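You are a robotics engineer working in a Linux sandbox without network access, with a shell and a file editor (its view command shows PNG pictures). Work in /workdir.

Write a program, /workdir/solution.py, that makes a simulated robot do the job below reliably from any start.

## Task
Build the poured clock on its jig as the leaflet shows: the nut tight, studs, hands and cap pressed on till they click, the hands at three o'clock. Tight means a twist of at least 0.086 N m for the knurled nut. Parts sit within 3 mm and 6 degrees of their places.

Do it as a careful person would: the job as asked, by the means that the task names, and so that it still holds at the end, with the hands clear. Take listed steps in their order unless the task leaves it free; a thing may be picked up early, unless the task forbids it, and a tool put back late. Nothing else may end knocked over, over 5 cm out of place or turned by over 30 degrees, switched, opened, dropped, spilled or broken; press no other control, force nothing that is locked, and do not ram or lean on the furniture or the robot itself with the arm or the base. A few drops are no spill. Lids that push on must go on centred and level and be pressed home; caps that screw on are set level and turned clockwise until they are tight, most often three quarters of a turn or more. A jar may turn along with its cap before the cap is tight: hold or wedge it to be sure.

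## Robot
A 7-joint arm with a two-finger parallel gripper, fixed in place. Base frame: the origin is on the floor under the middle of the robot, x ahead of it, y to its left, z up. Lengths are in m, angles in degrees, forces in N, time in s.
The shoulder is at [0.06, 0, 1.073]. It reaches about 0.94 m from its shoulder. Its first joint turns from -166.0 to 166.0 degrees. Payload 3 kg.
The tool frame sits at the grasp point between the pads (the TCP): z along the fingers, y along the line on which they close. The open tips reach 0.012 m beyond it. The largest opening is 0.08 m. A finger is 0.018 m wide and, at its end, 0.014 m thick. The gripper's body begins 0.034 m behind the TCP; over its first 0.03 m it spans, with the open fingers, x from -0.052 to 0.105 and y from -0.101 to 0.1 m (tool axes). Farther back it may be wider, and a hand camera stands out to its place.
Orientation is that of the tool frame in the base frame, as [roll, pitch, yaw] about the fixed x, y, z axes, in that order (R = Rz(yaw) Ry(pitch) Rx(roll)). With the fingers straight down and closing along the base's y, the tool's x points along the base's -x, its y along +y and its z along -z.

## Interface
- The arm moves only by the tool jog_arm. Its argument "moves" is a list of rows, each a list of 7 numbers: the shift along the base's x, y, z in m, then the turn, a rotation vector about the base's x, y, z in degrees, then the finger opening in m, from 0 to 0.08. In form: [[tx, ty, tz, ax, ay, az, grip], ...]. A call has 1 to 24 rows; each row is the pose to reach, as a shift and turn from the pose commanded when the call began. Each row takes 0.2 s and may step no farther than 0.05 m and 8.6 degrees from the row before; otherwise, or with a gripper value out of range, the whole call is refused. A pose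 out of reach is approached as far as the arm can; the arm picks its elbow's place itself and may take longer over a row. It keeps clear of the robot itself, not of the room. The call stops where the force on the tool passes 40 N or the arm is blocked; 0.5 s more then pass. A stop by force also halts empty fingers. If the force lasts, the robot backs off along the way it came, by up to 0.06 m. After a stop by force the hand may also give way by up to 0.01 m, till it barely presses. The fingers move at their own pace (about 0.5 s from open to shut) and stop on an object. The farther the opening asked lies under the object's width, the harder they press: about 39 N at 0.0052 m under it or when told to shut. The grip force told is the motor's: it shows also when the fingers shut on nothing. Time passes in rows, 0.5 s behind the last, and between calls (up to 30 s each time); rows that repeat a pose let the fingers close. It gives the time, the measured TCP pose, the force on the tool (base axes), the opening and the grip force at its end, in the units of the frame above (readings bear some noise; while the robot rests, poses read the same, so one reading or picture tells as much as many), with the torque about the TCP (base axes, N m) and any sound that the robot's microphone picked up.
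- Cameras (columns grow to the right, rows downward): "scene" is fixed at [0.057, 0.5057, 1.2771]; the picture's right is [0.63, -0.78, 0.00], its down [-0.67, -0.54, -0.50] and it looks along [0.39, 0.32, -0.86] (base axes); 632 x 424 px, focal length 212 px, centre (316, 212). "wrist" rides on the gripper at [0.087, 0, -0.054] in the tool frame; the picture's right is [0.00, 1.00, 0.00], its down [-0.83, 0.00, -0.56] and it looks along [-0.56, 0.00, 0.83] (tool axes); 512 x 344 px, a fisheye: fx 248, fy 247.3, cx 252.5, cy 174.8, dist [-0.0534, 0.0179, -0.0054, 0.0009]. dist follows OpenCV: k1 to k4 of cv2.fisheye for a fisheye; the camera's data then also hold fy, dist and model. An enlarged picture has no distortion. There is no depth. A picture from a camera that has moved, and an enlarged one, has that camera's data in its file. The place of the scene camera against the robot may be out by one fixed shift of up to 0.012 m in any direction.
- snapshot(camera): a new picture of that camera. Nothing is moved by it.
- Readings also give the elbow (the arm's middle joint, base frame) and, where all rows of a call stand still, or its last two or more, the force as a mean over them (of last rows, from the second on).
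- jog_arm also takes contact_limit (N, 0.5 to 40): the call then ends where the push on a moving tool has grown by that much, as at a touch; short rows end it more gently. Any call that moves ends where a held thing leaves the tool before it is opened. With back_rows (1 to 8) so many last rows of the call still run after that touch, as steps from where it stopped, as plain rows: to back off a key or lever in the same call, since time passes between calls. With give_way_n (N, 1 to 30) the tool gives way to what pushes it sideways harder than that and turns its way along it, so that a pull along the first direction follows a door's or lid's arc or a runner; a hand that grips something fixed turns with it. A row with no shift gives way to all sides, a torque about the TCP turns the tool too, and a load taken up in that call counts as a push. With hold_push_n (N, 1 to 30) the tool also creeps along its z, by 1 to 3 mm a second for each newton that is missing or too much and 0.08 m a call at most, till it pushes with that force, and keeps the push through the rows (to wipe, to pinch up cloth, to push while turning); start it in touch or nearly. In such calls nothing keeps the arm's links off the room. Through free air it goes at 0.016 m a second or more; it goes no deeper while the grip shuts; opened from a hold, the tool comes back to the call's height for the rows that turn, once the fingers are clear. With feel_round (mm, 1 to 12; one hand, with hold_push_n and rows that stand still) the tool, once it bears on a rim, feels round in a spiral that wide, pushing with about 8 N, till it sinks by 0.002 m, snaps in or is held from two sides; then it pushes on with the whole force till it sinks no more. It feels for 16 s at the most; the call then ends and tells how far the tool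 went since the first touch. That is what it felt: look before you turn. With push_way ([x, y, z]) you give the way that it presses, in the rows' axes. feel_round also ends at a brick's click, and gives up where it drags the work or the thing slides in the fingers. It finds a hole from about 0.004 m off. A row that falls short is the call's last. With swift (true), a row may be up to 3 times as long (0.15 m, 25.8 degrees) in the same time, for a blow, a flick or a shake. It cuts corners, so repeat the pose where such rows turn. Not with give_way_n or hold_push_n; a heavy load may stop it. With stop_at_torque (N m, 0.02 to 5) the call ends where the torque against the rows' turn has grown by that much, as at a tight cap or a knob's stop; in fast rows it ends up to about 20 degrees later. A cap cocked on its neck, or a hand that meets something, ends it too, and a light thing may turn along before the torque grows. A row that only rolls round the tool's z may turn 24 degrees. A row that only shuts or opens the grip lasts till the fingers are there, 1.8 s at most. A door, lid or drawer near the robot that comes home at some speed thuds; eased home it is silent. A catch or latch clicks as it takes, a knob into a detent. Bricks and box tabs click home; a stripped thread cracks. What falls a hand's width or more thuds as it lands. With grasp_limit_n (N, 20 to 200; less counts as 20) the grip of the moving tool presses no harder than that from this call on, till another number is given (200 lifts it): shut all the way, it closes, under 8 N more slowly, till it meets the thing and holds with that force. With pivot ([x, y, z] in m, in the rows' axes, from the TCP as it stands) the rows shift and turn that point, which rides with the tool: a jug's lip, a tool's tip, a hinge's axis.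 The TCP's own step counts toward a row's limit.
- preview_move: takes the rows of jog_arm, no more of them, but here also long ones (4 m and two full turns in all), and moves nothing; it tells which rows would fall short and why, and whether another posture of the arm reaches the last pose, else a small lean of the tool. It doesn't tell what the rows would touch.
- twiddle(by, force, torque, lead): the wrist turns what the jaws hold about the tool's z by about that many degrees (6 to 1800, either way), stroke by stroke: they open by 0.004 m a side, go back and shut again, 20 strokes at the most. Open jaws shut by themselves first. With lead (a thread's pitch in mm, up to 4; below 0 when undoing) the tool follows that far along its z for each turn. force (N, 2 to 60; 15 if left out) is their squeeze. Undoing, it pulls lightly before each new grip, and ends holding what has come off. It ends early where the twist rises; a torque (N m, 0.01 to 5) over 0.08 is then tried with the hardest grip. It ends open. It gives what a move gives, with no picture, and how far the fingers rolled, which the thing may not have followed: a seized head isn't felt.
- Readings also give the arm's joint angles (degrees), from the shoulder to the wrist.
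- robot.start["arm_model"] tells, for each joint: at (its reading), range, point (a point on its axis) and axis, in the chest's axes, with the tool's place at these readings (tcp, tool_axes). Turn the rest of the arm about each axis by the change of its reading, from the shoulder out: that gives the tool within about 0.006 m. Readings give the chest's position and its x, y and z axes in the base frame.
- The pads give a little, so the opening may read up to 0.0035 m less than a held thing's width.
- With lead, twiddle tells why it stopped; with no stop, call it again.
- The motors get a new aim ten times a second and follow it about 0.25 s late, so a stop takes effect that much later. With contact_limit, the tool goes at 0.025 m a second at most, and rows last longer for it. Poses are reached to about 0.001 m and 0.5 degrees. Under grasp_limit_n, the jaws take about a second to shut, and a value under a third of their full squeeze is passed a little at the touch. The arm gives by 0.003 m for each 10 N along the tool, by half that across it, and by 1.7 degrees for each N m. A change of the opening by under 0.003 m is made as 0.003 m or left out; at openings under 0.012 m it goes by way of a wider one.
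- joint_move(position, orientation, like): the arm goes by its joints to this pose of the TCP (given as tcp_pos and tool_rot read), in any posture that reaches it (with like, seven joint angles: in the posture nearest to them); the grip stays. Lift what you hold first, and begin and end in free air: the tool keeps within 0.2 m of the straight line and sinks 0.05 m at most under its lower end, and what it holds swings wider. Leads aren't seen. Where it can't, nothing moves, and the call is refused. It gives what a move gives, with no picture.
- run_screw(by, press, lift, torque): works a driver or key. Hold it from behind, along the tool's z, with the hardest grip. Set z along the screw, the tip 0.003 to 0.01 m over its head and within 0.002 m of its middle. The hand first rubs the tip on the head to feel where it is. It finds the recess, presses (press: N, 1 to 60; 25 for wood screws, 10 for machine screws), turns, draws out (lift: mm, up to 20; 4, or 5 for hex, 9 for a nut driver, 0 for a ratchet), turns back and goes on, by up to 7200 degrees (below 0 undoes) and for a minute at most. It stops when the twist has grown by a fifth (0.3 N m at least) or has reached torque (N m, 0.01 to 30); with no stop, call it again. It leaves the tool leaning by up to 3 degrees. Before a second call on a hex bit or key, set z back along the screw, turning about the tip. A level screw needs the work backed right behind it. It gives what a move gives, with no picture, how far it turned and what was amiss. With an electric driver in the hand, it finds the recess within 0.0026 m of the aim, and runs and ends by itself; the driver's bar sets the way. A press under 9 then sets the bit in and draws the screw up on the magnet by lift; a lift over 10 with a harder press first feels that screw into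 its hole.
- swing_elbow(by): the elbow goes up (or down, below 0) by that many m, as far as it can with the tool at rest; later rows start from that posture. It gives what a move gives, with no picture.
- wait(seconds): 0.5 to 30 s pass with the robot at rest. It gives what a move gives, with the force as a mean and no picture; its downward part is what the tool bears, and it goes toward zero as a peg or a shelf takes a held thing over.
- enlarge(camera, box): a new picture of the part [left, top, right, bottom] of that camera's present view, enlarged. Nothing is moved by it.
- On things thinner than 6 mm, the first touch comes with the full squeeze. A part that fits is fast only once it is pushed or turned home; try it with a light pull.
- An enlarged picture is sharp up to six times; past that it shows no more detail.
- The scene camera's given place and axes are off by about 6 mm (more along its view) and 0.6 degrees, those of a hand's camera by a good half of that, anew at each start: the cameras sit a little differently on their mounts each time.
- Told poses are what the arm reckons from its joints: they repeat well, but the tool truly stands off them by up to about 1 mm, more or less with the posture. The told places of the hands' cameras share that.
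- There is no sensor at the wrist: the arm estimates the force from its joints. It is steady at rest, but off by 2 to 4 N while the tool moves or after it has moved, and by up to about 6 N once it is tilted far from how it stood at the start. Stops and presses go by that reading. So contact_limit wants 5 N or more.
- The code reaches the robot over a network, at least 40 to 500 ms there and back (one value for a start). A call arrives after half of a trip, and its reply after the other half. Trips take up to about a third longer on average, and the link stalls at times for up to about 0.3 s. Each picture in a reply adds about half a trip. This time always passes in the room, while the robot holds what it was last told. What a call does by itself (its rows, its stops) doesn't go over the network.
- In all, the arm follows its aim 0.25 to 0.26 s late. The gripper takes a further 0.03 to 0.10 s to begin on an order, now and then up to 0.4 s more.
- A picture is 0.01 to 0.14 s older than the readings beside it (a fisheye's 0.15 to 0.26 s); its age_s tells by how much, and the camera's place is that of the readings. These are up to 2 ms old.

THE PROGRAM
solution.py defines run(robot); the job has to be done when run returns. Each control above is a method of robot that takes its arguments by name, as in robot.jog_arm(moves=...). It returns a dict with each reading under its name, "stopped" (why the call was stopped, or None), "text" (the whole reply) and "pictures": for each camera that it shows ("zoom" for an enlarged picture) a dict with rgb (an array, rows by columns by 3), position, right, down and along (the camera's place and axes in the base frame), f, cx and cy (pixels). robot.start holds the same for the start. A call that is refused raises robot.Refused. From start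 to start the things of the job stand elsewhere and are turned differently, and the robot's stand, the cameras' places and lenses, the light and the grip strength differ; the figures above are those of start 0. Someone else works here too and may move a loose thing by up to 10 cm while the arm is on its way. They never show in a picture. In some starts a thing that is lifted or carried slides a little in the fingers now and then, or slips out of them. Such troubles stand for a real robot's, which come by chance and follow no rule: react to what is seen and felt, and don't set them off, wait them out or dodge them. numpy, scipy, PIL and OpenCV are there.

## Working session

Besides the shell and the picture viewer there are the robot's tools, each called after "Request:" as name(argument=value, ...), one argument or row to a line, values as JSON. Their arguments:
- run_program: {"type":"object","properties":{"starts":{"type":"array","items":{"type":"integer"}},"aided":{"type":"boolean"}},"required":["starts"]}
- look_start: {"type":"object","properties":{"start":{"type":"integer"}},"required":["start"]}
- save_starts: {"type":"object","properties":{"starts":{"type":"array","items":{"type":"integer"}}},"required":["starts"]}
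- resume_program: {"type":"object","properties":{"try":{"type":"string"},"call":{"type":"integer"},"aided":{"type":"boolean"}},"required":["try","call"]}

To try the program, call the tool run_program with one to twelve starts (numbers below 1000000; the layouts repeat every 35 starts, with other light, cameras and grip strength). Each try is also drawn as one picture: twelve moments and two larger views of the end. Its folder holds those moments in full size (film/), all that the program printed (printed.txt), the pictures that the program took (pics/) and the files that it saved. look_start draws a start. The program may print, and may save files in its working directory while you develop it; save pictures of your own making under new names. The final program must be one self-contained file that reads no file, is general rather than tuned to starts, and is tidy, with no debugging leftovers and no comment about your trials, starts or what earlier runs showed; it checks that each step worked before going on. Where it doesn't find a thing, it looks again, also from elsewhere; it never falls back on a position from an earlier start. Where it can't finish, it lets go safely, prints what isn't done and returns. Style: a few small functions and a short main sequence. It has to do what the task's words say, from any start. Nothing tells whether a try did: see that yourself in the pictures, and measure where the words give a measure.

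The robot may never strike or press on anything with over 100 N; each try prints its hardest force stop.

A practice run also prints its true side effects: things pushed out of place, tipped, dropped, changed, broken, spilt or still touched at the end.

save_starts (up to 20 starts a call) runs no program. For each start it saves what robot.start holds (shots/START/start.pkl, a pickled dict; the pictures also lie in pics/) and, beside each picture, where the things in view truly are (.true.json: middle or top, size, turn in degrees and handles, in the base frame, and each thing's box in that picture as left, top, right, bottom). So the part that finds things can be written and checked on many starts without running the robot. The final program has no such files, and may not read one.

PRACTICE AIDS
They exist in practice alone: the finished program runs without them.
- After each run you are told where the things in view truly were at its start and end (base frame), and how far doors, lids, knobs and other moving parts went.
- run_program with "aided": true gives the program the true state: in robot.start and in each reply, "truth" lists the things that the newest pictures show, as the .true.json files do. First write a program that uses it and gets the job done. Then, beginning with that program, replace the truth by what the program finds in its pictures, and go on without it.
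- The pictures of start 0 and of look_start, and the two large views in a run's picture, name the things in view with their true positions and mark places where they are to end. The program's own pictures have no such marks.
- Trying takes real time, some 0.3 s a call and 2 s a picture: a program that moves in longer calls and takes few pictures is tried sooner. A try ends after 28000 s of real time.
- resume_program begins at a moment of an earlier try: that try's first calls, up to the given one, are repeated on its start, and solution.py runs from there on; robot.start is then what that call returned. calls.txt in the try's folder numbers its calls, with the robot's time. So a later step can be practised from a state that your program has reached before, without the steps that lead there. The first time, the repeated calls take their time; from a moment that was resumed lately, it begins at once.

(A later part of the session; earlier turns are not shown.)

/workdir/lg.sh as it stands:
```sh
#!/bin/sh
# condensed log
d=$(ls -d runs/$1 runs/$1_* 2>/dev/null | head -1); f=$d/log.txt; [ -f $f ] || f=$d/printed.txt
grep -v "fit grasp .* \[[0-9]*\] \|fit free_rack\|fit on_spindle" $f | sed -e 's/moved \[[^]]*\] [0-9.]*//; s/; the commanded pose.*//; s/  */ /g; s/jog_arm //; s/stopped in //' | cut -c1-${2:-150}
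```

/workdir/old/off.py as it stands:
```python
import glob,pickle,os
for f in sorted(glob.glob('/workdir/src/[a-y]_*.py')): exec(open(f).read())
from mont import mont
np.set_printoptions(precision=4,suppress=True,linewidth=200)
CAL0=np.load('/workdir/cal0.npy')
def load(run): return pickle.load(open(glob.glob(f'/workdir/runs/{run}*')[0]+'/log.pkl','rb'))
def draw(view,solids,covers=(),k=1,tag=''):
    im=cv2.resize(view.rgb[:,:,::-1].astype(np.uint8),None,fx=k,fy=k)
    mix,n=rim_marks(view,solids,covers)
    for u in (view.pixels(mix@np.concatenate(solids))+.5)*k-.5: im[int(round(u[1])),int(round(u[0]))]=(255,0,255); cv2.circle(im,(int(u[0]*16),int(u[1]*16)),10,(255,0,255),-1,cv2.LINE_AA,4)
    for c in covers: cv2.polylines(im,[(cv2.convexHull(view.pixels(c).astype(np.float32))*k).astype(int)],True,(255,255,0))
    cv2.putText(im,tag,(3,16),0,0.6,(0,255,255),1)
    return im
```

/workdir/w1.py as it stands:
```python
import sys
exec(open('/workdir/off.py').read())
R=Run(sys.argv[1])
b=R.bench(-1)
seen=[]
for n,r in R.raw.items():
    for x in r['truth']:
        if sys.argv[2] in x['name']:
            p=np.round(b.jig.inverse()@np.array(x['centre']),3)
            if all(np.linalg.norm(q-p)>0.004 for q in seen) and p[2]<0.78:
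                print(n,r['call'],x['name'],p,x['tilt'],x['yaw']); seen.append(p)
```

Request:
run_program(
  starts=[56,22,23,59,61,62,32,33,34,35,36,44],
  aided=true,
)

```text
start 56: the program ran to its end; ended at 1899 s after 813 calls; force stops 0; side effects: none; picture: runs/039_start56/film.png
truly, at the start (base frame, m): clock movement middle [0.449, 0.477, 0.769], turned -113.0 degrees; heart clock face middle [0.649, 0.513, 0.776], turned -97.0 degrees; rubber washer middle [0.507, -0.09, 0.758], turned 92.0 degrees; brass washer middle [0.509, -0.15, 0.758], turned 92.0 degrees; gold hour stud middle [0.603, 0.091, 0.755], turned 90.0 degrees; gold hour stud middle [0.603, 0.058, 0.755], turned 90.0 degrees; gold hour stud middle [0.603, 0.025, 0.755], turned 90.0 degrees; gold hour stud middle [0.603, -0.008, 0.755], turned 90.0 degrees; knurled nut middle [0.557, -0.088, 0.761], turned 92.0 degrees; hour hand middle [0.607, -0.097, 0.76], turned -88.0 degrees; minute hand middle [0.658, -0.149, 0.76], turned -88.0 degrees; centre cap middle [0.559, -0.148, 0.763], turned 92.0 degrees
truly, at the end (base frame, m): heart clock face middle [0.63, 0.25, 0.781], turned -92.0 degrees; gold hour stud middle [0.696, 0.248, 0.786], turned 23.0 degrees; gold hour stud middle [0.634, 0.189, 0.786], turned 37.0 degrees; gold hour stud middle [0.576, 0.251, 0.786], turned 44.0 degrees; gold hour stud middle [0.637, 0.309, 0.786], turned 118.0 degrees; white hour stud middle [0.585, 0.281, 0.786], turned -140.0 degrees; white hour stud middle [0.664, 0.197, 0.786], turned 89.0 degrees; white hour stud middle [0.583, 0.221, 0.786], turned -135.0 degrees; white hour stud middle [0.689, 0.278, 0.786], turned -104.0 degrees; white hour stud middle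 [0.687, 0.218, 0.786], turned -134.0 degrees; white hour stud middle [0.604, 0.198, 0.786], turned 9.0 degrees; white hour stud middle [0.667, 0.301, 0.786], turned 22.0 degrees; white hour stud middle [0.607, 0.302, 0.786], turned -41.0 degrees; knurled nut middle [0.635, 0.25, 0.79], turned 95.0 degrees; hour hand middle [0.635, 0.234, 0.8], turned -91.0 degrees; minute hand middle [0.659, 0.25, 0.807], turned -91.0 degrees
[284] set_stud: it slipped out of the fingers
[585] set_stud: it is no longer where it was
[670] set_hand: it slipped out of the fingers

start 22: the program ran to its end; ended at 1414 s after 635 calls; force stops 1, the hardest at 40 N; side effects: none; picture: runs/039_start22/film.png
truly, at the start (base frame, m): clock movement middle [0.424, 0.514, 0.769], turned 64.0 degrees; heart clock face middle [0.608, 0.492, 0.776], turned -83.0 degrees; rubber washer middle [0.558, -0.133, 0.758], turned 93.0 degrees; brass washer middle [0.562, -0.193, 0.758], turned 93.0 degrees; gold hour stud middle [0.572, 0.049, 0.755], turned 90.0 degrees; gold hour stud middle [0.43, 0.078, 0.748], turned -56.0 degrees; gold hour stud middle [0.484, 0.042, 0.748], turned -118.0 degrees; gold hour stud middle [0.572, -0.05, 0.755], turned 90.0 degrees; white hour stud middle [0.605, 0.05, 0.755], turned 90.0 degrees; white hour stud middle [0.605, 0.017, 0.755], turned 90.0 degrees; white hour stud middle [0.605, -0.016, 0.755], turned 90.0 degrees; white hour stud middle [0.605, -0.049, 0.755], turned 90.0 degrees; knurled nut middle [0.608, -0.13, 0.761], turned 93.0 degrees; hour hand middle [0.659, -0.138, 0.76], turned -87.0 degrees; minute hand middle [0.71, -0.189, 0.76], turned -87.0 degrees; centre cap middle [0.612, -0.19, 0.763], turned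 93.0 degrees
truly, at the end (base frame, m): heart clock face middle [0.58, 0.2, 0.781], turned -92.0 degrees; gold hour stud middle [0.588, 0.26, 0.786], turned 61.0 degrees; gold hour stud middle [0.646, 0.198, 0.786], turned -56.0 degrees; gold hour stud middle [0.584, 0.14, 0.786], turned -120.0 degrees; gold hour stud middle [0.526, 0.202, 0.786], turned 123.0 degrees; white hour stud middle [0.535, 0.232, 0.786], turned 136.0 degrees; white hour stud middle [0.558, 0.253, 0.786], turned 134.0 degrees; white hour stud middle [0.533, 0.172, 0.786], turned -138.0 degrees; white hour stud middle [0.554, 0.149, 0.786], turned 83.0 degrees; white hour stud middle [0.614, 0.147, 0.786], turned -166.0 degrees; white hour stud middle [0.618, 0.251, 0.786], turned 161.0 degrees; white hour stud middle [0.639, 0.228, 0.786], turned 21.0 degrees; white hour stud middle [0.637, 0.168, 0.786], turned -1.0 degrees; knurled nut middle [0.585, 0.2, 0.79], turned 123.0 degrees; hour hand middle [0.584, 0.184, 0.8], turned -93.0 degrees; minute hand middle [0.609, 0.199, 0.807], turned -93.0 degrees

start 23: the program ran to its end; ended at 1905 s after 1146 calls; force stops 0; side effects: none; picture: runs/039_start23/film.png
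truly, at the start (base frame, m): clock movement middle [0.096, 0.416, 0.769], turned -130.0 degrees; heart clock face middle [0.01, 0.69, 0.776], turned -15.0 degrees; rubber washer middle [0.332, 0.239, 0.758], turned 138.0 degrees; brass washer middle [0.377, 0.199, 0.758], turned 138.0 degrees; gold hour stud middle [0.215, 0.424, 0.748], turned 140.0 degrees; gold hour stud middle [0.322, 0.416, 0.755], turned 135.0 degrees; gold hour stud middle [0.212, 0.354, 0.748], turned -88.0 degrees; gold hour stud middle [0.238, 0.288, 0.748], turned -40.0 degrees; white hour stud middle [0.286, 0.501, 0.746], turned 141.0 degrees; white hour stud middle [0.345, 0.439, 0.755], turned 135.0 degrees; white hour stud middle [0.369, 0.416, 0.755], turned 135.0 degrees; white hour stud middle [0.392, 0.393, 0.755], turned 135.0 degrees; white hour stud middle [0.374, 0.577, 0.748], turned -36.0 degrees; white hour stud middle [0.348, 0.606, 0.748], turned 18.0 degrees; white hour stud middle [0.379, 0.51, 0.748], turned -44.0 degrees; white hour stud middle [0.536, 0.535, 0.748], turned 80.0 degrees
truly, at the end (base frame, m): clock movement middle [0.209, 0.562, 0.787], turned -45.0 degrees; heart clock face middle [0.198, 0.551, 0.781], turned -46.0 degrees; gold hour stud middle [0.161, 0.598, 0.786], turned 82.0 degrees; gold hour stud middle [0.159, 0.513, 0.786], turned 92.0 degrees; gold hour stud middle [0.246, 0.596, 0.786], turned -85.0 degrees; gold hour stud middle [0.244, 0.511, 0.786], turned -21.0 degrees; white hour stud middle [0.26, 0.538, 0.786], turned 144.0 degrees; white hour stud middle [0.216, 0.496, 0.786], turned 113.0 degrees; white hour stud middle [0.185, 0.497, 0.786], turned 111.0 degrees; white hour stud middle [0.145, 0.572, 0.786], turned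 -37.0 degrees; white hour stud middle [0.261, 0.569, 0.786], turned 44.0 degrees; white hour stud middle [0.144, 0.541, 0.786], turned -27.0 degrees; white hour stud middle [0.188, 0.613, 0.786], turned 112.0 degrees; knurled nut middle [0.202, 0.555, 0.79], turned 175.0 degrees; hour hand middle [0.407, 0.306, 0.76], turned -42.0 degrees; minute hand middle [0.479, 0.306, 0.76], turned -42.0 degrees
[639] set_stud: no white stud was found
[747] set_stud: no white stud was found
[863] set_stud: no white stud was found
[999] set_stud: no white stud was found
[1143] set_stud: no white stud was found
[1144] Stopped at the stud at 11: set_stud failed again and again. Not done: the stud at 11, finding the spindle, the

start 59: the program ran to its end; ended at 1215 s after 609 calls; force stops 0; side effects: none; picture: runs/039_start59/film.png
truly, at the start (base frame, m): clock movement middle [0.213, 0.435, 0.769], turned 163.0 degrees; heart clock face middle [0.149, 0.703, 0.776], turned -26.0 degrees; rubber washer middle [0.425, 0.251, 0.758], turned 135.0 degrees; brass washer middle [0.468, 0.208, 0.758], turned 135.0 degrees; gold hour stud middle [0.368, 0.432, 0.755], turned 142.0 degrees; gold hour stud middle [0.394, 0.412, 0.755], turned 142.0 degrees; gold hour stud middle [0.42, 0.392, 0.755], turned 142.0 degrees; gold hour stud middle [0.446, 0.372, 0.755], turned 142.0 degrees; white hour stud middle [0.438, 0.6, 0.748], turned -147.0 degrees; white hour stud middle [0.472, 0.535, 0.748], turned 87.0 degrees; white hour stud middle [0.44, 0.418, 0.755], turned 142.0 degrees; white hour stud middle [0.489, 0.494, 0.748], turned 109.0 degrees; white hour stud middle [0.408, 0.484, 0.755], turned 142.0 degrees; white hour stud middle [0.434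, 0.464, 0.755], turned 142.0 degrees; white hour stud middle [0.597, 0.539, 0.748], turned 57.0 degrees; white hour stud middle [0.458, 0.572, 0.748], turned 171.0 degrees
truly, at the end (base frame, m): heart clock face middle [0.303, 0.586, 0.781], turned -47.0 degrees; gold hour stud middle [0.264, 0.549, 0.786], turned 143.0 degrees; gold hour stud middle [0.349, 0.546, 0.786], turned -172.0 degrees; gold hour stud middle [0.352, 0.631, 0.786], turned -172.0 degrees; gold hour stud middle [0.267, 0.634, 0.786], turned -159.0 degrees; white hour stud middle [0.249, 0.576, 0.786], turned -114.0 degrees; white hour stud middle [0.294, 0.648, 0.786], turned 98.0 degrees; white hour stud middle [0.25, 0.607, 0.786], turned 172.0 degrees; white hour stud middle [0.365, 0.573, 0.786], turned 106.0 degrees; white hour stud middle [0.366, 0.604, 0.786], turned -158.0 degrees; white hour stud middle [0.321, 0.531, 0.786], turned 143.0 degrees; white hour stud middle [0.325, 0.647, 0.786], turned 146.0 degrees; white hour stud middle [0.29, 0.532, 0.786], turned 157.0 degrees; knurled nut middle [0.307, 0.59, 0.79], turned 152.0 degrees; hour hand middle [0.319, 0.578, 0.8], turned -47.0 degrees; minute hand middle [0.324, 0.606, 0.807], turned -46.0 degrees

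start 61: the program ran to its end; ended at 1419 s after 696 calls; force stops 1, the hardest at 40 N; side effects: none; picture: runs/039_start61/film.png
truly, at the start (base frame, m): clock movement middle [0.264, 0.423, 0.769], turned 134.0 degrees; heart clock face middle [0.14, 0.736, 0.776], turned -30.0 degrees; rubber washer middle [0.463, 0.292, 0.758], turned 134.0 degrees; gold hour stud middle [0.405, 0.547, 0.748], turned -161.0 degrees; gold hour stud middle [0.419, 0.444, 0.755], turned 132.0 degrees; gold hour stud middle [0.441, 0.419, 0.755], turned 132.0 degrees; gold hour stud middle [0.464, 0.395, 0.755], turned 132.0 degrees; knurled nut middle [0.499, 0.327, 0.761], turned 134.0 degrees; hour hand middle [0.543, 0.353, 0.76], turned -46.0 degrees; minute hand middle [0.615, 0.349, 0.76], turned -46.0 degrees; stud rack middle [0.455, 0.454, 0.747], turned -48.0 degrees; face rest middle [0.143, 0.741, 0.756], turned -24.0 degrees
truly, at the end (base frame, m): heart clock face middle [0.303, 0.586, 0.781], turned -47.0 degrees; gold hour stud middle [0.266, 0.634, 0.786], turned 117.0 degrees; gold hour stud middle [0.264, 0.549, 0.786], turned 84.0 degrees; gold hour stud middle [0.349, 0.547, 0.786], turned 84.0 degrees; gold hour stud middle [0.351, 0.632, 0.786], turned 174.0 degrees; white hour stud middle [0.366, 0.604, 0.786], turned 159.0 degrees; white hour stud middle [0.249, 0.576, 0.786], turned -1.0 degrees; white hour stud middle [0.325, 0.648, 0.786], turned 119.0 degrees; white hour stud middle [0.25, 0.607, 0.786], turned -89.0 degrees; white hour stud middle [0.294, 0.649, 0.786], turned -177.0 degrees; white hour stud middle [0.365, 0.573, 0.786], turned 127.0 degrees; white hour stud middle [0.322, 0.532, 0.786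], turned -159.0 degrees; white hour stud middle [0.291, 0.533, 0.786], turned 118.0 degrees; knurled nut middle [0.307, 0.59, 0.79], turned 136.0 degrees; hour hand middle [0.319, 0.578, 0.8], turned -46.0 degrees; minute hand middle [0.324, 0.606, 0.807], turned -46.0 degrees
[432] set_stud: it is no longer where it was

start 62: the program ran to its end; ended at 1931 s after 903 calls; force stops 1, the hardest at 40 N; side effects: none; picture: runs/039_start62/film.png
truly, at the start (base frame, m): clock movement middle [0.416, 0.448, 0.769], turned -171.0 degrees; heart clock face middle [0.637, 0.617, 0.776], turned -94.0 degrees; rubber washer middle [0.497, 0.015, 0.758], turned 90.0 degrees; brass washer middle [0.497, -0.045, 0.758], turned 90.0 degrees; gold hour stud middle [0.577, 0.123, 0.755], turned 90.0 degrees; gold hour stud middle [0.577, 0.09, 0.755], turned 90.0 degrees; knurled nut middle [0.547, 0.015, 0.761], turned 90.0 degrees; hour hand middle [0.597, 0.004, 0.76], turned -90.0 degrees; minute hand middle [0.646, -0.05, 0.76], turned -90.0 degrees; centre cap middle [0.547, -0.045, 0.763], turned 90.0 degrees
truly, at the end (base frame, m): heart clock face middle [0.579, 0.35, 0.781], turned -92.0 degrees; gold hour stud middle [0.583, 0.29, 0.786], turned -171.0 degrees; gold hour stud middle [0.645, 0.348, 0.786], turned -91.0 degrees; gold hour stud middle [0.525, 0.351, 0.786], turned 51.0 degrees; gold hour stud middle [0.587, 0.41, 0.786], turned 133.0 degrees; white hour stud middle [0.638, 0.378, 0.786], turned 79.0 degrees; white hour stud middle [0.616, 0.401, 0.786], turned 76.0 degrees; white hour stud middle [0.613, 0.297, 0.786], turned 92.0 degrees; white hour stud middle [0.534, 0.381, 0.786], turned 68.0 degrees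; white hour stud middle [0.556, 0.403, 0.786], turned -75.0 degrees; white hour stud middle [0.532, 0.321, 0.786], turned 146.0 degrees; white hour stud middle [0.636, 0.318, 0.786], turned 110.0 degrees; white hour stud middle [0.554, 0.299, 0.786], turned -171.0 degrees; knurled nut middle [0.585, 0.35, 0.79], turned 100.0 degrees; hour hand middle [0.584, 0.334, 0.8], turned -92.0 degrees; minute hand middle [0.608, 0.35, 0.807], turned -91.0 degrees
[86] clear_studs: it is not in the fingers
[382] set_stud: the gold stud does not click

start 32: the program ran to its end; ended at 1256 s after 650 calls; force stops 0; side effects: none; picture: runs/039_start32/film.png
truly, at the start (base frame, m): clock movement middle [0.157, 0.432, 0.769], turned -123.0 degrees; heart clock face middle [0.131, 0.729, 0.776], turned -47.0 degrees; rubber washer middle [0.405, 0.218, 0.758], turned 138.0 degrees; brass washer middle [0.45, 0.178, 0.758], turned 138.0 degrees; gold hour stud middle [0.34, 0.387, 0.755], turned 135.0 degrees; gold hour stud middle [0.363, 0.364, 0.755], turned 135.0 degrees; gold hour stud middle [0.386, 0.341, 0.755], turned 135.0 degrees; gold hour stud middle [0.41, 0.317, 0.755], turned 135.0 degrees; white hour stud middle [0.396, 0.547, 0.748], turned -59.0 degrees; white hour stud middle [0.422, 0.495, 0.748], turned 113.0 degrees; white hour stud middle [0.489, 0.462, 0.748], turned -167.0 degrees; white hour stud middle [0.433, 0.341, 0.755], turned 135.0 degrees; white hour stud middle [0.386, 0.434, 0.755], turned 135.0 degrees; white hour stud middle [0.461, 0.437, 0.748], turned 16.0 degrees; white hour stud middle [0.522, 0.55, 0.748], turned 36.0 degrees; white hour stud middle [0.62, 0.515, 0.748], turned -110.0 degrees
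truly, at the end (base frame, m): heart clock face middle [0.268, 0.551, 0.781], turned -46.0 degrees; gold hour stud middle [0.23, 0.598, 0.786], turned 137.0 degrees; gold hour stud middle [0.314, 0.512, 0.786], turned 91.0 degrees; gold hour stud middle [0.229, 0.513, 0.786], turned 150.0 degrees; gold hour stud middle [0.315, 0.597, 0.786], turned -179.0 degrees; white hour stud middle [0.255, 0.497, 0.786], turned -13.0 degrees; white hour stud middle [0.214, 0.541, 0.786], turned 144.0 degrees; white hour stud middle [0.33, 0.538, 0.786], turned -167.0 degrees; white hour stud middle [0.214, 0.572, 0.786], turned -179.0 degrees; white hour stud middle [0.286, 0.497, 0.786], turned 135.0 degrees; white hour stud middle [0.33, 0.569, 0.786], turned 46.0 degrees; white hour stud middle [0.258, 0.613, 0.786], turned 67.0 degrees; white hour stud middle [0.289, 0.613, 0.786], turned 10.0 degrees; knurled nut middle [0.271, 0.555, 0.79], turned 148.0 degrees; hour hand middle [0.282, 0.543, 0.8], turned -49.0 degrees; minute hand middle [0.288, 0.571, 0.807], turned -46.0 degrees

start 33: the program ran to its end; ended at 1368 s after 702 calls; force stops 0; side effects: none; picture: runs/039_start33/film.png
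truly, at the start (base frame, m): clock movement middle [0.328, 0.302, 0.769], turned -33.0 degrees; heart clock face middle [0.114, 0.663, 0.776], turned -47.0 degrees; rubber washer middle [0.434, 0.269, 0.758], turned 130.0 degrees; brass washer middle [0.472, 0.223, 0.758], turned 130.0 degrees; gold hour stud middle [0.357, 0.421, 0.755], turned 138.0 degrees; gold hour stud middle [0.382, 0.399, 0.755], turned 138.0 degrees; gold hour stud middle [0.407, 0.377, 0.755], turned 138.0 degrees; gold hour stud middle [0.431, 0.355, 0.755], turned 138.0 degrees; white hour stud middle [0.413, 0.557, 0.748], turned -5.0 degrees; white hour stud middle [0.542, 0.543, 0.748], turned -8.0 degrees; white hour stud middle [0.548, 0.497, 0.748], turned -131.0 degrees; white hour stud middle [0.551, 0.456, 0.748], turned 91.0 degrees; white hour stud middle [0.392, 0.532, 0.748], turned -134.0 degrees; white hour stud middle [0.466, 0.523, 0.748], turned -173.0 degrees; white hour stud middle [0.503, 0.453, 0.748], turned -106.0 degrees; white hour stud middle [0.475, 0.404, 0.755], turned 138.0 degrees
truly, at the end (base frame, m): heart clock face middle [0.269, 0.552, 0.781], turned -46.0 degrees; gold hour stud middle [0.231, 0.599, 0.786], turned 138.0 degrees; gold hour stud middle [0.23, 0.514, 0.786], turned 97.0 degrees; gold hour stud middle [0.316, 0.597, 0.786], turned 113.0 degrees; gold hour stud middle [0.315, 0.513, 0.786], turned 143.0 degrees; white hour stud middle [0.215, 0.572, 0.786], turned 9.0 degrees; white hour stud middle [0.256, 0.498, 0.786], turned -55.0 degrees; white hour stud middle [0.29, 0.613, 0.786], turned -97.0 degrees; white hour stud middle [0.331, 0.57, 0.786], turned 122.0 degrees; white hour stud middle [0.215, 0.541, 0.786], turned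 91.0 degrees; white hour stud middle [0.287, 0.498, 0.786], turned -173.0 degrees; white hour stud middle [0.331, 0.539, 0.786], turned -105.0 degrees; white hour stud middle [0.259, 0.614, 0.786], turned 166.0 degrees; knurled nut middle [0.272, 0.556, 0.79], turned 153.0 degrees; hour hand middle [0.284, 0.544, 0.8], turned -46.0 degrees; minute hand middle [0.289, 0.573, 0.807], turned -45.0 degrees
[395] set_stud: it is no longer where it was

start 34: the program ran to its end; ended at 2048 s after 908 calls; force stops 0; side effects: none; picture: runs/039_start34/film.png
truly, at the start (base frame, m): clock movement middle [0.233, 0.422, 0.769], turned 107.0 degrees; heart clock face middle [0.024, 0.787, 0.776], turned -56.0 degrees; rubber washer middle [0.442, 0.312, 0.758], turned 135.0 degrees; brass washer middle [0.485, 0.27, 0.758], turned 135.0 degrees; gold hour stud middle [0.34, 0.555, 0.755], turned -21.0 degrees; gold hour stud middle [0.327, 0.484, 0.748], turned 112.0 degrees; gold hour stud middle [0.416, 0.464, 0.755], turned 135.0 degrees; gold hour stud middle [0.439, 0.44, 0.755], turned 135.0 degrees; white hour stud middle [0.514, 0.59, 0.748], turned -173.0 degrees; white hour stud middle [0.481, 0.61, 0.748], turned -25.0 degrees; white hour stud middle [0.413, 0.661, 0.748], turned 150.0 degrees; white hour stud middle [0.556, 0.494, 0.748], turned 70.0 degrees; knurled nut middle [0.478, 0.348, 0.761], turned 135.0 degrees; hour hand middle [0.521, 0.375, 0.76], turned -45.0 degrees; minute hand middle [0.594, 0.371, 0.76], turned -45.0 degrees; centre cap middle [0.52, 0.305, 0.763], turned 135.0 degrees
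truly, at the end (base frame, m): heart clock face middle [0.267, 0.621, 0.781], turned -45.0 degrees; gold hour stud middle [0.314, 0.582, 0.786], turned -151.0 degrees; gold hour stud middle [0.229, 0.583, 0.786], turned 99.0 degrees; gold hour stud middle [0.315, 0.667, 0.786], turned 104.0 degrees; gold hour stud middle [0.23, 0.668, 0.786], turned 158.0 degrees; white hour stud middle [0.33, 0.609, 0.786], turned 135.0 degrees; white hour stud middle [0.257, 0.683, 0.786], turned -176.0 degrees; white hour stud middle [0.33, 0.64, 0.786], turned 120.0 degrees; white hour stud middle [0.214, 0.641, 0.786], turned -23.0 degrees; white hour stud middle [0.256, 0.567, 0.786], turned 120.0 degrees; white hour stud middle [0.287, 0.567, 0.786], turned 151.0 degrees; white hour stud middle [0.288, 0.683, 0.786], turned 1.0 degrees; white hour stud middle [0.214, 0.61, 0.786], turned 114.0 degrees; knurled nut middle [0.272, 0.626, 0.79], turned 153.0 degrees; hour hand middle [0.283, 0.614, 0.8], turned -46.0 degrees; minute hand middle [0.289, 0.642, 0.807], turned -46.0 degrees
[271] tighten_nut: it does not get tight
[388] set_stud: it slipped out of the fingers
[400] set_stud: it is no longer where it was
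[689] set_stud: it slipped out of the fingers

start 35: the program ran to its end; ended at 1438 s after 638 calls; force stops 0; side effects: none; picture: runs/039_start35/film.png
truly, at the start (base frame, m): clock movement middle [0.196, 0.361, 0.769], turned 120.0 degrees; heart clock face middle [0.145, 0.674, 0.776], turned -61.0 degrees; rubber washer middle [0.422, 0.179, 0.758], turned 131.0 degrees; brass washer middle [0.461, 0.133, 0.758], turned 131.0 degrees; gold hour stud middle [0.373, 0.443, 0.752], turned -68.0 degrees; gold hour stud middle [0.424, 0.426, 0.748], turned -3.0 degrees; gold hour stud middle [0.381, 0.284, 0.755], turned 138.0 degrees; gold hour stud middle [0.406, 0.261, 0.755], turned 138.0 degrees; white hour stud middle [0.411, 0.461, 0.748], turned 143.0 degrees; white hour stud middle [0.379, 0.33, 0.755], turned 138.0 degrees; white hour stud middle [0.403, 0.308, 0.755], turned 138.0 degrees; white hour stud middle [0.428, 0.286, 0.755], turned 138.0 degrees; white hour stud middle [0.516, 0.438, 0.748], turned -48.0 degrees; white hour stud middle [0.505, 0.496, 0.748], turned -2.0 degrees; white hour stud middle [0.557, 0.446, 0.748], turned 76.0 degrees; white hour stud middle [0.45, 0.311, 0.755], turned 138.0 degrees
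truly, at the end (base frame, m): heart clock face middle [0.303, 0.516, 0.781], turned -46.0 degrees; gold hour stud middle [0.265, 0.478, 0.786], turned -126.0 degrees; gold hour stud middle [0.266, 0.563, 0.786], turned -36.0 degrees; gold hour stud middle [0.35, 0.477, 0.786], turned -173.0 degrees; gold hour stud middle [0.351, 0.562, 0.786], turned -172.0 degrees; white hour stud middle [0.323, 0.462, 0.786], turned 54.0 degrees; white hour stud middle [0.292, 0.463, 0.786], turned 157.0 degrees; white hour stud middle [0.25, 0.505, 0.786], turned -162.0 degrees; white hour stud middle [0.366, 0.535, 0.786], turned -143.0 degrees; white hour stud middle [0.25, 0.536, 0.786], turned -18.0 degrees; white hour stud middle [0.324, 0.578, 0.786], turned -36.0 degrees; white hour stud middle [0.293, 0.578, 0.786], turned 120.0 degrees; white hour stud middle [0.366, 0.504, 0.786], turned 142.0 degrees; knurled nut middle [0.308, 0.52, 0.79], turned 155.0 degrees; hour hand middle [0.319, 0.508, 0.8], turned -46.0 degrees; minute hand middle [0.325, 0.537, 0.807], turned -45.0 degrees

start 36: the program ran to its end; ended at 1678 s after 868 calls; force stops 0; side effects: none; picture: runs/039_start36/film.png
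truly, at the start (base frame, m): clock movement middle [0.283, 0.473, 0.769], turned -103.0 degrees; heart clock face middle [0.114, 0.82, 0.776], turned -63.0 degrees; rubber washer middle [0.441, 0.384, 0.758], turned 146.0 degrees; brass washer middle [0.491, 0.351, 0.758], turned 146.0 degrees; gold hour stud middle [0.349, 0.624, 0.752], turned -108.0 degrees; gold hour stud middle [0.328, 0.538, 0.748], turned -94.0 degrees; gold hour stud middle [0.416, 0.534, 0.755], turned 135.0 degrees; gold hour stud middle [0.439, 0.511, 0.755], turned 135.0 degrees; white hour stud middle [0.393, 0.604, 0.755], turned 135.0 degrees; white hour stud middle [0.416, 0.581, 0.755], turned 135.0 degrees; white hour stud middle [0.439, 0.558, 0.755], turned 135.0 degrees; white hour stud middle [0.463, 0.534, 0.755], turned 135.0 degrees; white hour stud middle [0.42, 0.707, 0.748], turned 77.0 degrees; white hour stud middle [0.46, 0.716, 0.748], turned 103.0 degrees; white hour stud middle [0.452, 0.665, 0.748], turned 135.0 degrees; white hour stud middle [0.526, 0.595, 0.748], turned 111.0 degrees
truly, at the end (base frame, m): clock movement middle [0.279, 0.703, 0.787], turned -45.0 degrees; heart clock face middle [0.268, 0.692, 0.781], turned -46.0 degrees; brass washer middle [0.272, 0.696, 0.786], turned -175.0 degrees; gold hour stud middle [0.229, 0.655, 0.786], turned 121.0 degrees; gold hour stud middle [0.231, 0.74, 0.786], turned 45.0 degrees; gold hour stud middle [0.314, 0.653, 0.786], turned 107.0 degrees; gold hour stud middle [0.316, 0.738, 0.786], turned 107.0 degrees; white hour stud middle [0.33, 0.68, 0.786], turned 105.0 degrees; white hour stud middle [0.214, 0.682, 0.786], turned 150.0 degrees; white hour stud middle [0.255, 0.639, 0.786], turned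 -135.0 degrees; white hour stud middle [0.331, 0.711, 0.786], turned 120.0 degrees; white hour stud middle [0.287, 0.638, 0.786], turned 93.0 degrees; white hour stud middle [0.289, 0.754, 0.786], turned 169.0 degrees; white hour stud middle [0.215, 0.713, 0.786], turned 134.0 degrees; white hour stud middle [0.258, 0.755, 0.786], turned 110.0 degrees; knurled nut middle [0.272, 0.696, 0.79], turned 153.0 degrees
[46] seat_movement: it is not in the fingers
[348] set_stud: it is no longer where it was
[701] set_cap: it slipped out of the fingers
[785] set_cap: the cap does not sit as it should
[839] set_cap: the cap does not sit as it should
[852] set_cap: it is no longer where it was
[864] set_cap: it is no longer where it was
[866] Stopped at the cap: set_cap failed again and again. Not done: the cap

start 44: the program ran to its end; ended at 1176 s after 591 calls; force stops 1, the hardest at 40 N; side effects: none; picture: runs/039_start44/film.png
truly, at the start (base frame, m): clock movement middle [0.147, 0.443, 0.769], turned 146.0 degrees; heart clock face middle [0.112, 0.683, 0.776], turned -43.0 degrees; rubber washer middle [0.435, 0.231, 0.758], turned 136.0 degrees; brass washer middle [0.478, 0.189, 0.758], turned 136.0 degrees; gold hour stud middle [0.399, 0.493, 0.748], turned -77.0 degrees; gold hour stud middle [0.304, 0.361, 0.755], turned 100.0 degrees; gold hour stud middle [0.309, 0.328, 0.755], turned 100.0 degrees; gold hour stud middle [0.315, 0.296, 0.755], turned 100.0 degrees; white hour stud middle [0.436, 0.518, 0.748], turned -143.0 degrees; white hour stud middle [0.45, 0.552, 0.748], turned -102.0 degrees; white hour stud middle [0.44, 0.428, 0.748], turned 67.0 degrees; white hour stud middle [0.444, 0.591, 0.748], turned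 131.0 degrees; white hour stud middle [0.369, 0.372, 0.755], turned 100.0 degrees; white hour stud middle [0.375, 0.339, 0.755], turned 100.0 degrees; knurled nut middle [0.469, 0.267, 0.761], turned 136.0 degrees; hour hand middle [0.512, 0.295, 0.76], turned -44.0 degrees
truly, at the end (base frame, m): heart clock face middle [0.269, 0.551, 0.781], turned -45.0 degrees; gold hour stud middle [0.231, 0.597, 0.786], turned -42.0 degrees; gold hour stud middle [0.23, 0.513, 0.786], turned 102.0 degrees; gold hour stud middle [0.316, 0.597, 0.786], turned 99.0 degrees; gold hour stud middle [0.315, 0.512, 0.786], turned 101.0 degrees; white hour stud middle [0.258, 0.613, 0.786], turned -128.0 degrees; white hour stud middle [0.289, 0.613, 0.786], turned -11.0 degrees; white hour stud middle [0.331, 0.57, 0.786], turned -95.0 degrees; white hour stud middle [0.331, 0.539, 0.786], turned 68.0 degrees; white hour stud middle [0.215, 0.54, 0.786], turned 149.0 degrees; white hour stud middle [0.288, 0.497, 0.786], turned 77.0 degrees; white hour stud middle [0.257, 0.497, 0.786], turned 89.0 degrees; white hour stud middle [0.215, 0.571, 0.786], turned 74.0 degrees; knurled nut middle [0.272, 0.555, 0.79], turned 136.0 degrees; hour hand middle [0.284, 0.543, 0.8], turned -45.0 degrees; minute hand middle [0.289, 0.571, 0.807], turned -46.0 degrees
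```

```bash
cd /workdir && ls && wc -l src/*.py && python3 w1.py 039_start23 white | head -40
```

```text
ba.py
c1.py
c2.py
c3.py
c4.py
c5.py
cal.pkl
cal0.npy
cal0b.npy
devlib.py
e1.py
e2.py
e3.py
ed31.py
ed32.py
ed33.py
ed34.py
ed35.py
ed36.py
ed37.py
ed38.py
ed39.py
ed40.py
ed41.py
ed42.py
edit1.py
final.py
g1.py
g2.py
geo.py
ik.py
lay.pkl
lay.py
laytab.py
lg.sh
lib0.py
m1.py
m2.py
m3.py
m4.py
m5.py
m6.py
m7.py
mk.sh
mont.py
off.py
old
pics
prof.py
prof2.py
rs.py
runs
s1.py
s2.py
shots
show.py
solution.py
src
start0
sv.py
t1.py
t2.py
t3.py
t4.py
t42.py
t5.py
t6.py
t7.py
t8.py
t9.py
t_hole.py
t_tilt.py
t_turn.py
u1.py
u2.py
u3.py
u4.py
u5.py
u6.py
u7.py
u8.py
v1.py
v2.py
v3.py
v4.py
v5.py
v6.py
v7.py
v8.py
w1.py
w2.py
w3.py
w4.py
w5.py
w6.py
w7.py
w8.py
x1.py
x10.py
x11.py
x12.py
x2.py
x3.py
x4.py
x5.py
x6.py
x7.py
x8.py
x9.py
x_drop.py
x_pos.py
x_res.py
  242 src/a_base.py
  198 src/b_see.py
  111 src/c_kit.py
  266 src/d_find.py
  236 src/e_handle.py
  306 src/f_steps.py
 1359 total
1 3 white hour stud [0.098 0.022 0.746] 90 141.0
1 3 white hour stud [0.184 0.02  0.755] 0 135.0
1 3 white hour stud [0.217 0.021 0.755] 0 135.0
1 3 white hour stud [0.25  0.021 0.755] 0 135.0
1 3 white hour stud [0.107 0.138 0.748] 0 -36.0
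1 3 white hour stud [0.068 0.14  0.748] 0 18.0
1 3 white hour stud [0.158 0.094 0.748] 0 -44.0
1 3 white hour stud [0.251 0.223 0.748] 0 80.0
32 82 white hour stud [ 0.151 -0.014  0.778] 0 18.0
33 88 white hour stud [ 0.151 -0.014  0.755] 0 18.0
97 356 white hour stud [0.24 0.01 0.76] 90 95.0
116 427 white hour stud [ 0.001 -0.171  0.76 ] 91 119.0
117 433 white hour stud [ 0.001 -0.171  0.746] 90 120.0
```

```bash
cd /workdir && ./lg.sh 039_start36 | awk -F'[][ ]' '$2>=660' | cut -c1-200 | head -120
```

```text
[660 1359] # [0.2723, 0.6972, 0.827] F [-2.1, -2.3, -0.6] w 0.0133 row 4: touch
[661 1362] # [0.2716, 0.6965, 0.8159] F [-2.7, 0.3, 1.1] w 0.0133 row 3: it sank and bears again, or is held from two sides; {'the tool went since the
[661 1362] lowered: tool-goal [ 0. 0. -0.1572] F [-2.7, 0.3, 1.1]
[667 1367] on_spindle minute hand (array([ 0.0064, -1.5297, -0.7469]), np.float64(1.1), np.float64(0.66), '')
[669 1370] fit grasp minute hand [186, 187, 188] [0.2719 0.6958 0.8047] yaw 44.4 tilt 0.4 q 0.63 
[673 1377] pressed False [-0.1516 0.5505 -1.826 ]
[678 1384] # [0.272, 0.6957, 0.8232] F [-2.0, -0.5, -1.4] w 0.0066 row 7: touch
[678 1384] touch 1.7
[679 1386] # [0.2717, 0.6956, 0.8229] F [-2.4, -4.7, 7.9] w 0.0066 
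[680 1387] # [0.2717, 0.6957, 0.8228] F [-3.1, -6.5, 11.5] w 0.0066 
[681 1388] # [0.2718, 0.6959, 0.8218] F [-5.5, -8.5, 14.4] w 0.0066 {'heard': 'snap'}
[682 1389] pressed True [-0.2 -0.3 0.5]
[687 1393] on_spindle minute hand (array([ 0.2069, 0.0335, -1.5852]), np.float64(-1.6), np.float64(0.59), '')
[687 1393] == set_cap real 2176 cpu 161
[695 1404] fit examine cap 0 [193, 194] [0.519 0.3925 0.7604] yaw 0.1 tilt 0.0 q 0.98 
[695 1404] grip at [ 0.39 -0.041 0.76 ] yaw -30 lean 0 shift 0 tips -2.0 w 0.012 clear [192. 178. 126. 191. 126.] over -180
[697 1410] fit grasp cap [193, 194, 195] [0.519 0.3925 0.7606] yaw 0.3 tilt 0.7 q 0.96 
[701 1421] # [0.3394, 0.6138, 0.8143] F [0.2, -0.6, -0.7] w 0.0 row 21: the held thing left the tool
[701 1421] !! set_cap: it slipped out of the fingers
[703 1424] == set_cap real 2212 cpu 166
[711 1432] fit examine cap 0 [198, 199] [0.3409 0.5875 0.747 ] yaw -19.4 tilt 57.9 q 0.65 
[711 1432] fit examine cap 90 [198, 199] [0.3414 0.5879 0.7452] yaw 139.6 tilt 0.0 q 0.73 
[711 1432] == stand_up real 2225 cpu 168
[713 1436] grip at [ 0.126 -0.028 0.745] yaw 94 lean 8 shift 6 tips -3.3 w 0.012 clear [ 4. 5. 5. 9. 64.] over -135
[715 1441] fit grasp cap(90) [198, 199, 201] [0.3418 0.5881 0.7443] yaw 140.2 tilt 0.1 q 0.53 
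[720 1453] fit take_aim cap(90) [202] [0.1491 0.5728 0.7614] yaw 30.9 tilt 0.2 q 0.42 
[720 1453] held [5.8176 0.2488 7.3714] w 0.0109 26.3 aim-pose [-0.361 0.0763 0.2247] [59, 37, 20, 119, -44, 26, 84]
[722 1456] lowered: tool-goal [0.223 0.0765 0.0921] F [-1.9, -2.6, -1.0]
[728 1463] fit examine cap 0 [203, 204] [0.1476 0.573 0.7467] yaw -0.3 tilt 16.8 q 0.58 
[728 1463] fit examine cap 90 [203, 204] [0.1479 0.5735 0.7467] yaw 119.4 tilt 0.0 q 0.70 
[732 1468] fit examine cap 0 [205, 206] [0.1481 0.5744 0.7442] yaw 1.9 tilt 37.7 q 0.60 
[732 1468] fit examine cap 90 [205, 206] [0.1479 0.5738 0.7464] yaw 119.4 tilt 0.0 q 0.70 
[732 1468] == stand_up real 2269 cpu 172
[734 1471] grip at [-0.001 -0.175 0.746] yaw 149 lean 0 shift 1 tips -4.0 w 0.0125 clear [41. 35. 31. 7. 60.] over -201
[737 1478] fit grasp cap(90) [205, 206, 208] [0.1478 0.5739 0.7455] yaw 119.5 tilt 0.6 q 0.85 
[742 1488] fit take_aim cap(90) [209] [0.1134 0.6078 0.762 ] yaw 29.6 tilt 0.2 q 0.50 
[742 1488] held [ 0.0848 -0.226 6.8477] w 0.0109 25.7 aim-pose [0.1221 0.2296 0.1634] [46, 49, 40, 108, -48, 41, 10]
[744 1491] lowered: tool-goal [0.0592 0.2716 0.3531] F [-1.4, -1.0, -0.2]
[750 1499] fit examine cap 0 [210, 211] [0.1134 0.6091 0.7469] yaw -0.0 tilt 0.0 q 0.60 
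[754 1504] fit examine cap 0 [212, 213] [0.1135 0.6094 0.7464] yaw -0.1 tilt 0.0 q 0.64 
[754 1504] fit examine cap 90 [212, 213] [0.1141 0.6089 0.7467] yaw -70.8 tilt 0.0 q 0.60 
[754 1504] grip at [-0.051 -0.174 0.746] yaw 15 lean 0 shift 0 tips -2.0 w 0.012 clear [46. 43. 31. 26. 62.] over -170
[756 1508] fit grasp cap [212, 213, 214] [0.1135 0.6096 0.7459] yaw -0.1 tilt 0.2 q 0.54 
[761 1519] fit take_aim cap [215] [0.2715 0.698 0.8365] yaw 0.0 tilt 0.2 q 0.53 
[761 1519] held [0.4176 0.459 9.6316] w 0.0133 26.0 aim-pose [ 0.1326 -0.4148 -0.2123] [48, 54, 34, 79, -32, 57, 29]
[763 1523] # [0.2729, 0.6979, 0.831] F [0.4, -1.1, 0.5] w 0.0133 row 7: touch
[764 1537] # [0.2712, 0.703, 0.824] F [-1.0, -1.2, -0.9] w 0.0133 row 3: it sank and bears again, or is held from two sides; {'the tool went since the
[764 1537] lowered: tool-goal [ 0. 0. -0.6318] F [-1.0, -1.2, -0.9]
[765 1538] # [0.2712, 0.7032, 0.8239] F [-1.8, -3.7, 3.4] w 0.0133 
[766 1540] # [0.2711, 0.7035, 0.8239] F [-2.1, -4.9, 6.5] w 0.0133 
[767 1541] # [0.2712, 0.7039, 0.8237] F [-1.8, -4.4, 11.2] w 0.0133 
[768 1542] # [0.2714, 0.7044, 0.8232] F [-3.4, -5.3, 15.8] w 0.0133 
[769 1543] # [0.2716, 0.7054, 0.8218] F [-3.1, -4.2, 18.9] w 0.0133 
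[770 1544] pressed False [ 0.5 1. -2.1318]
[775 1551] touch -4.9
[776 1552] pressed False [ 0.4057 0.1195 -5.5 ]
[780 1558] touch -4.8
[785 1562] on_spindle cap None
[785 1562] !! set_cap: the cap does not sit as it should
[786 1564] == set_cap real 2399 cpu 177
[810 1590] fit examine cap 0 [228, 229] [0.247 0.7297 0.7906] yaw 6.8 tilt 74.6 q 0.76 
[810 1590] fit examine cap 90 [228, 229] [0.247 0.7306 0.7899] yaw 101.5 tilt 0.0 q 0.77 
[810 1590] grip at [-0.041 0.006 0.791] yaw 145 lean 29 shift -5 tips -1.3 w 0.012 clear [-1. 11. 10. 21. 75.] over -101
[812 1598] fit grasp cap [228, 229, 230] [0.2471 0.73 0.7901] yaw 6.9 tilt 74.7 q 0.66 
[813 1603] # [0.2463, 0.7289, 0.8048] F [-1.4, 0.1, -2.1] w 0.0203 row 15: touch
[817 1610] fit take_aim cap [231] [0.2728 0.6976 0.8307] yaw -149.5 tilt 0.3 q 0.50 
[817 1610] held [-4.8573 -0.3134 18.0719] w 0.0105 23.7 aim-pose [-0.3554 -0.3669 0.2549] [52, 57, 32, 70, -25, 68, 23]
[819 1614] # [0.2716, 0.6955, 0.8366] F [0.0, -2.4, -0.3] w 0.0105 row 7: touch
[819 1614] lowered: tool-goal [0.6381 0.2087 3.0161] F [0.0, -2.4, -0.3]
[820 1616] # [0.2713, 0.6959, 0.8362] F [1.2, -2.9, 9.2] w 0.0105 
[821 1617] # [0.2706, 0.6972, 0.8353] F [-1.7, -1.7, 12.6] w 0.0105 
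[822 1618] # [0.2707, 0.697, 0.8342] F [-2.1, -2.7, 15.4] w 0.0109 
[823 1620] # [0.2718, 0.6974, 0.8318] F [0.0, -0.8, 14.8] w 0.0105 
[824 1621] pressed False [-0.9619 -0.1913 -1.8839]
[829 1628] touch -4.5
[830 1629] pressed False [-0.7434 0.2709 -4.7 ]
[834 1634] touch -4.5
[839 1638] on_spindle cap None
[839 1638] !! set_cap: the cap does not sit as it should
[840 1640] == set_cap real 2506 cpu 182
[850 1650] fit examine cap 0 [237, 238] [0.2445 0.6717 0.7895] yaw 10.8 tilt 52.7 q 0.72 
[850 1650] fit examine cap 90 [237, 238] [0.2439 0.6712 0.7914] yaw -140.1 tilt 0.0 q 0.66 
[850 1650] grip at [-0.002 -0.037 0.79 ] yaw -5 lean 22 shift 0 tips -2.0 w 0.012 clear [-0. 5. 28. 35. 93.] over -153
[852 1655] fit grasp cap [237, 238, 239] [0.2445 0.6717 0.7897] yaw 10.7 tilt 52.9 q 0.56 
[852 1655] !! set_cap: it is no longer where it was
[854 1658] == set_cap real 2530 cpu 186
[862 1666] fit examine cap 0 [242, 243] [0.2444 0.6717 0.79 ] yaw 11.3 tilt 53.1 q 0.71 
[862 1666] fit examine cap 90 [242, 243] [0.2439 0.6712 0.7915] yaw -140.3 tilt 0.0 q 0.65 
[862 1666] grip at [-0.002 -0.037 0.79 ] yaw -5 lean 22 shift 0 tips -2.0 w 0.012 clear [-0. 6. 29. 36. 94.] over -153
[864 1672] fit grasp cap [242, 243, 244] [0.2444 0.6716 0.7902] yaw 11.2 tilt 53.2 q 0.56 
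[864 1672] !! set_cap: it is no longer where it was
[866 1675] !! Stopped at the cap: set_cap failed again and again. Not done: the cap
[868 1678] end real 2552 cpu 190
```

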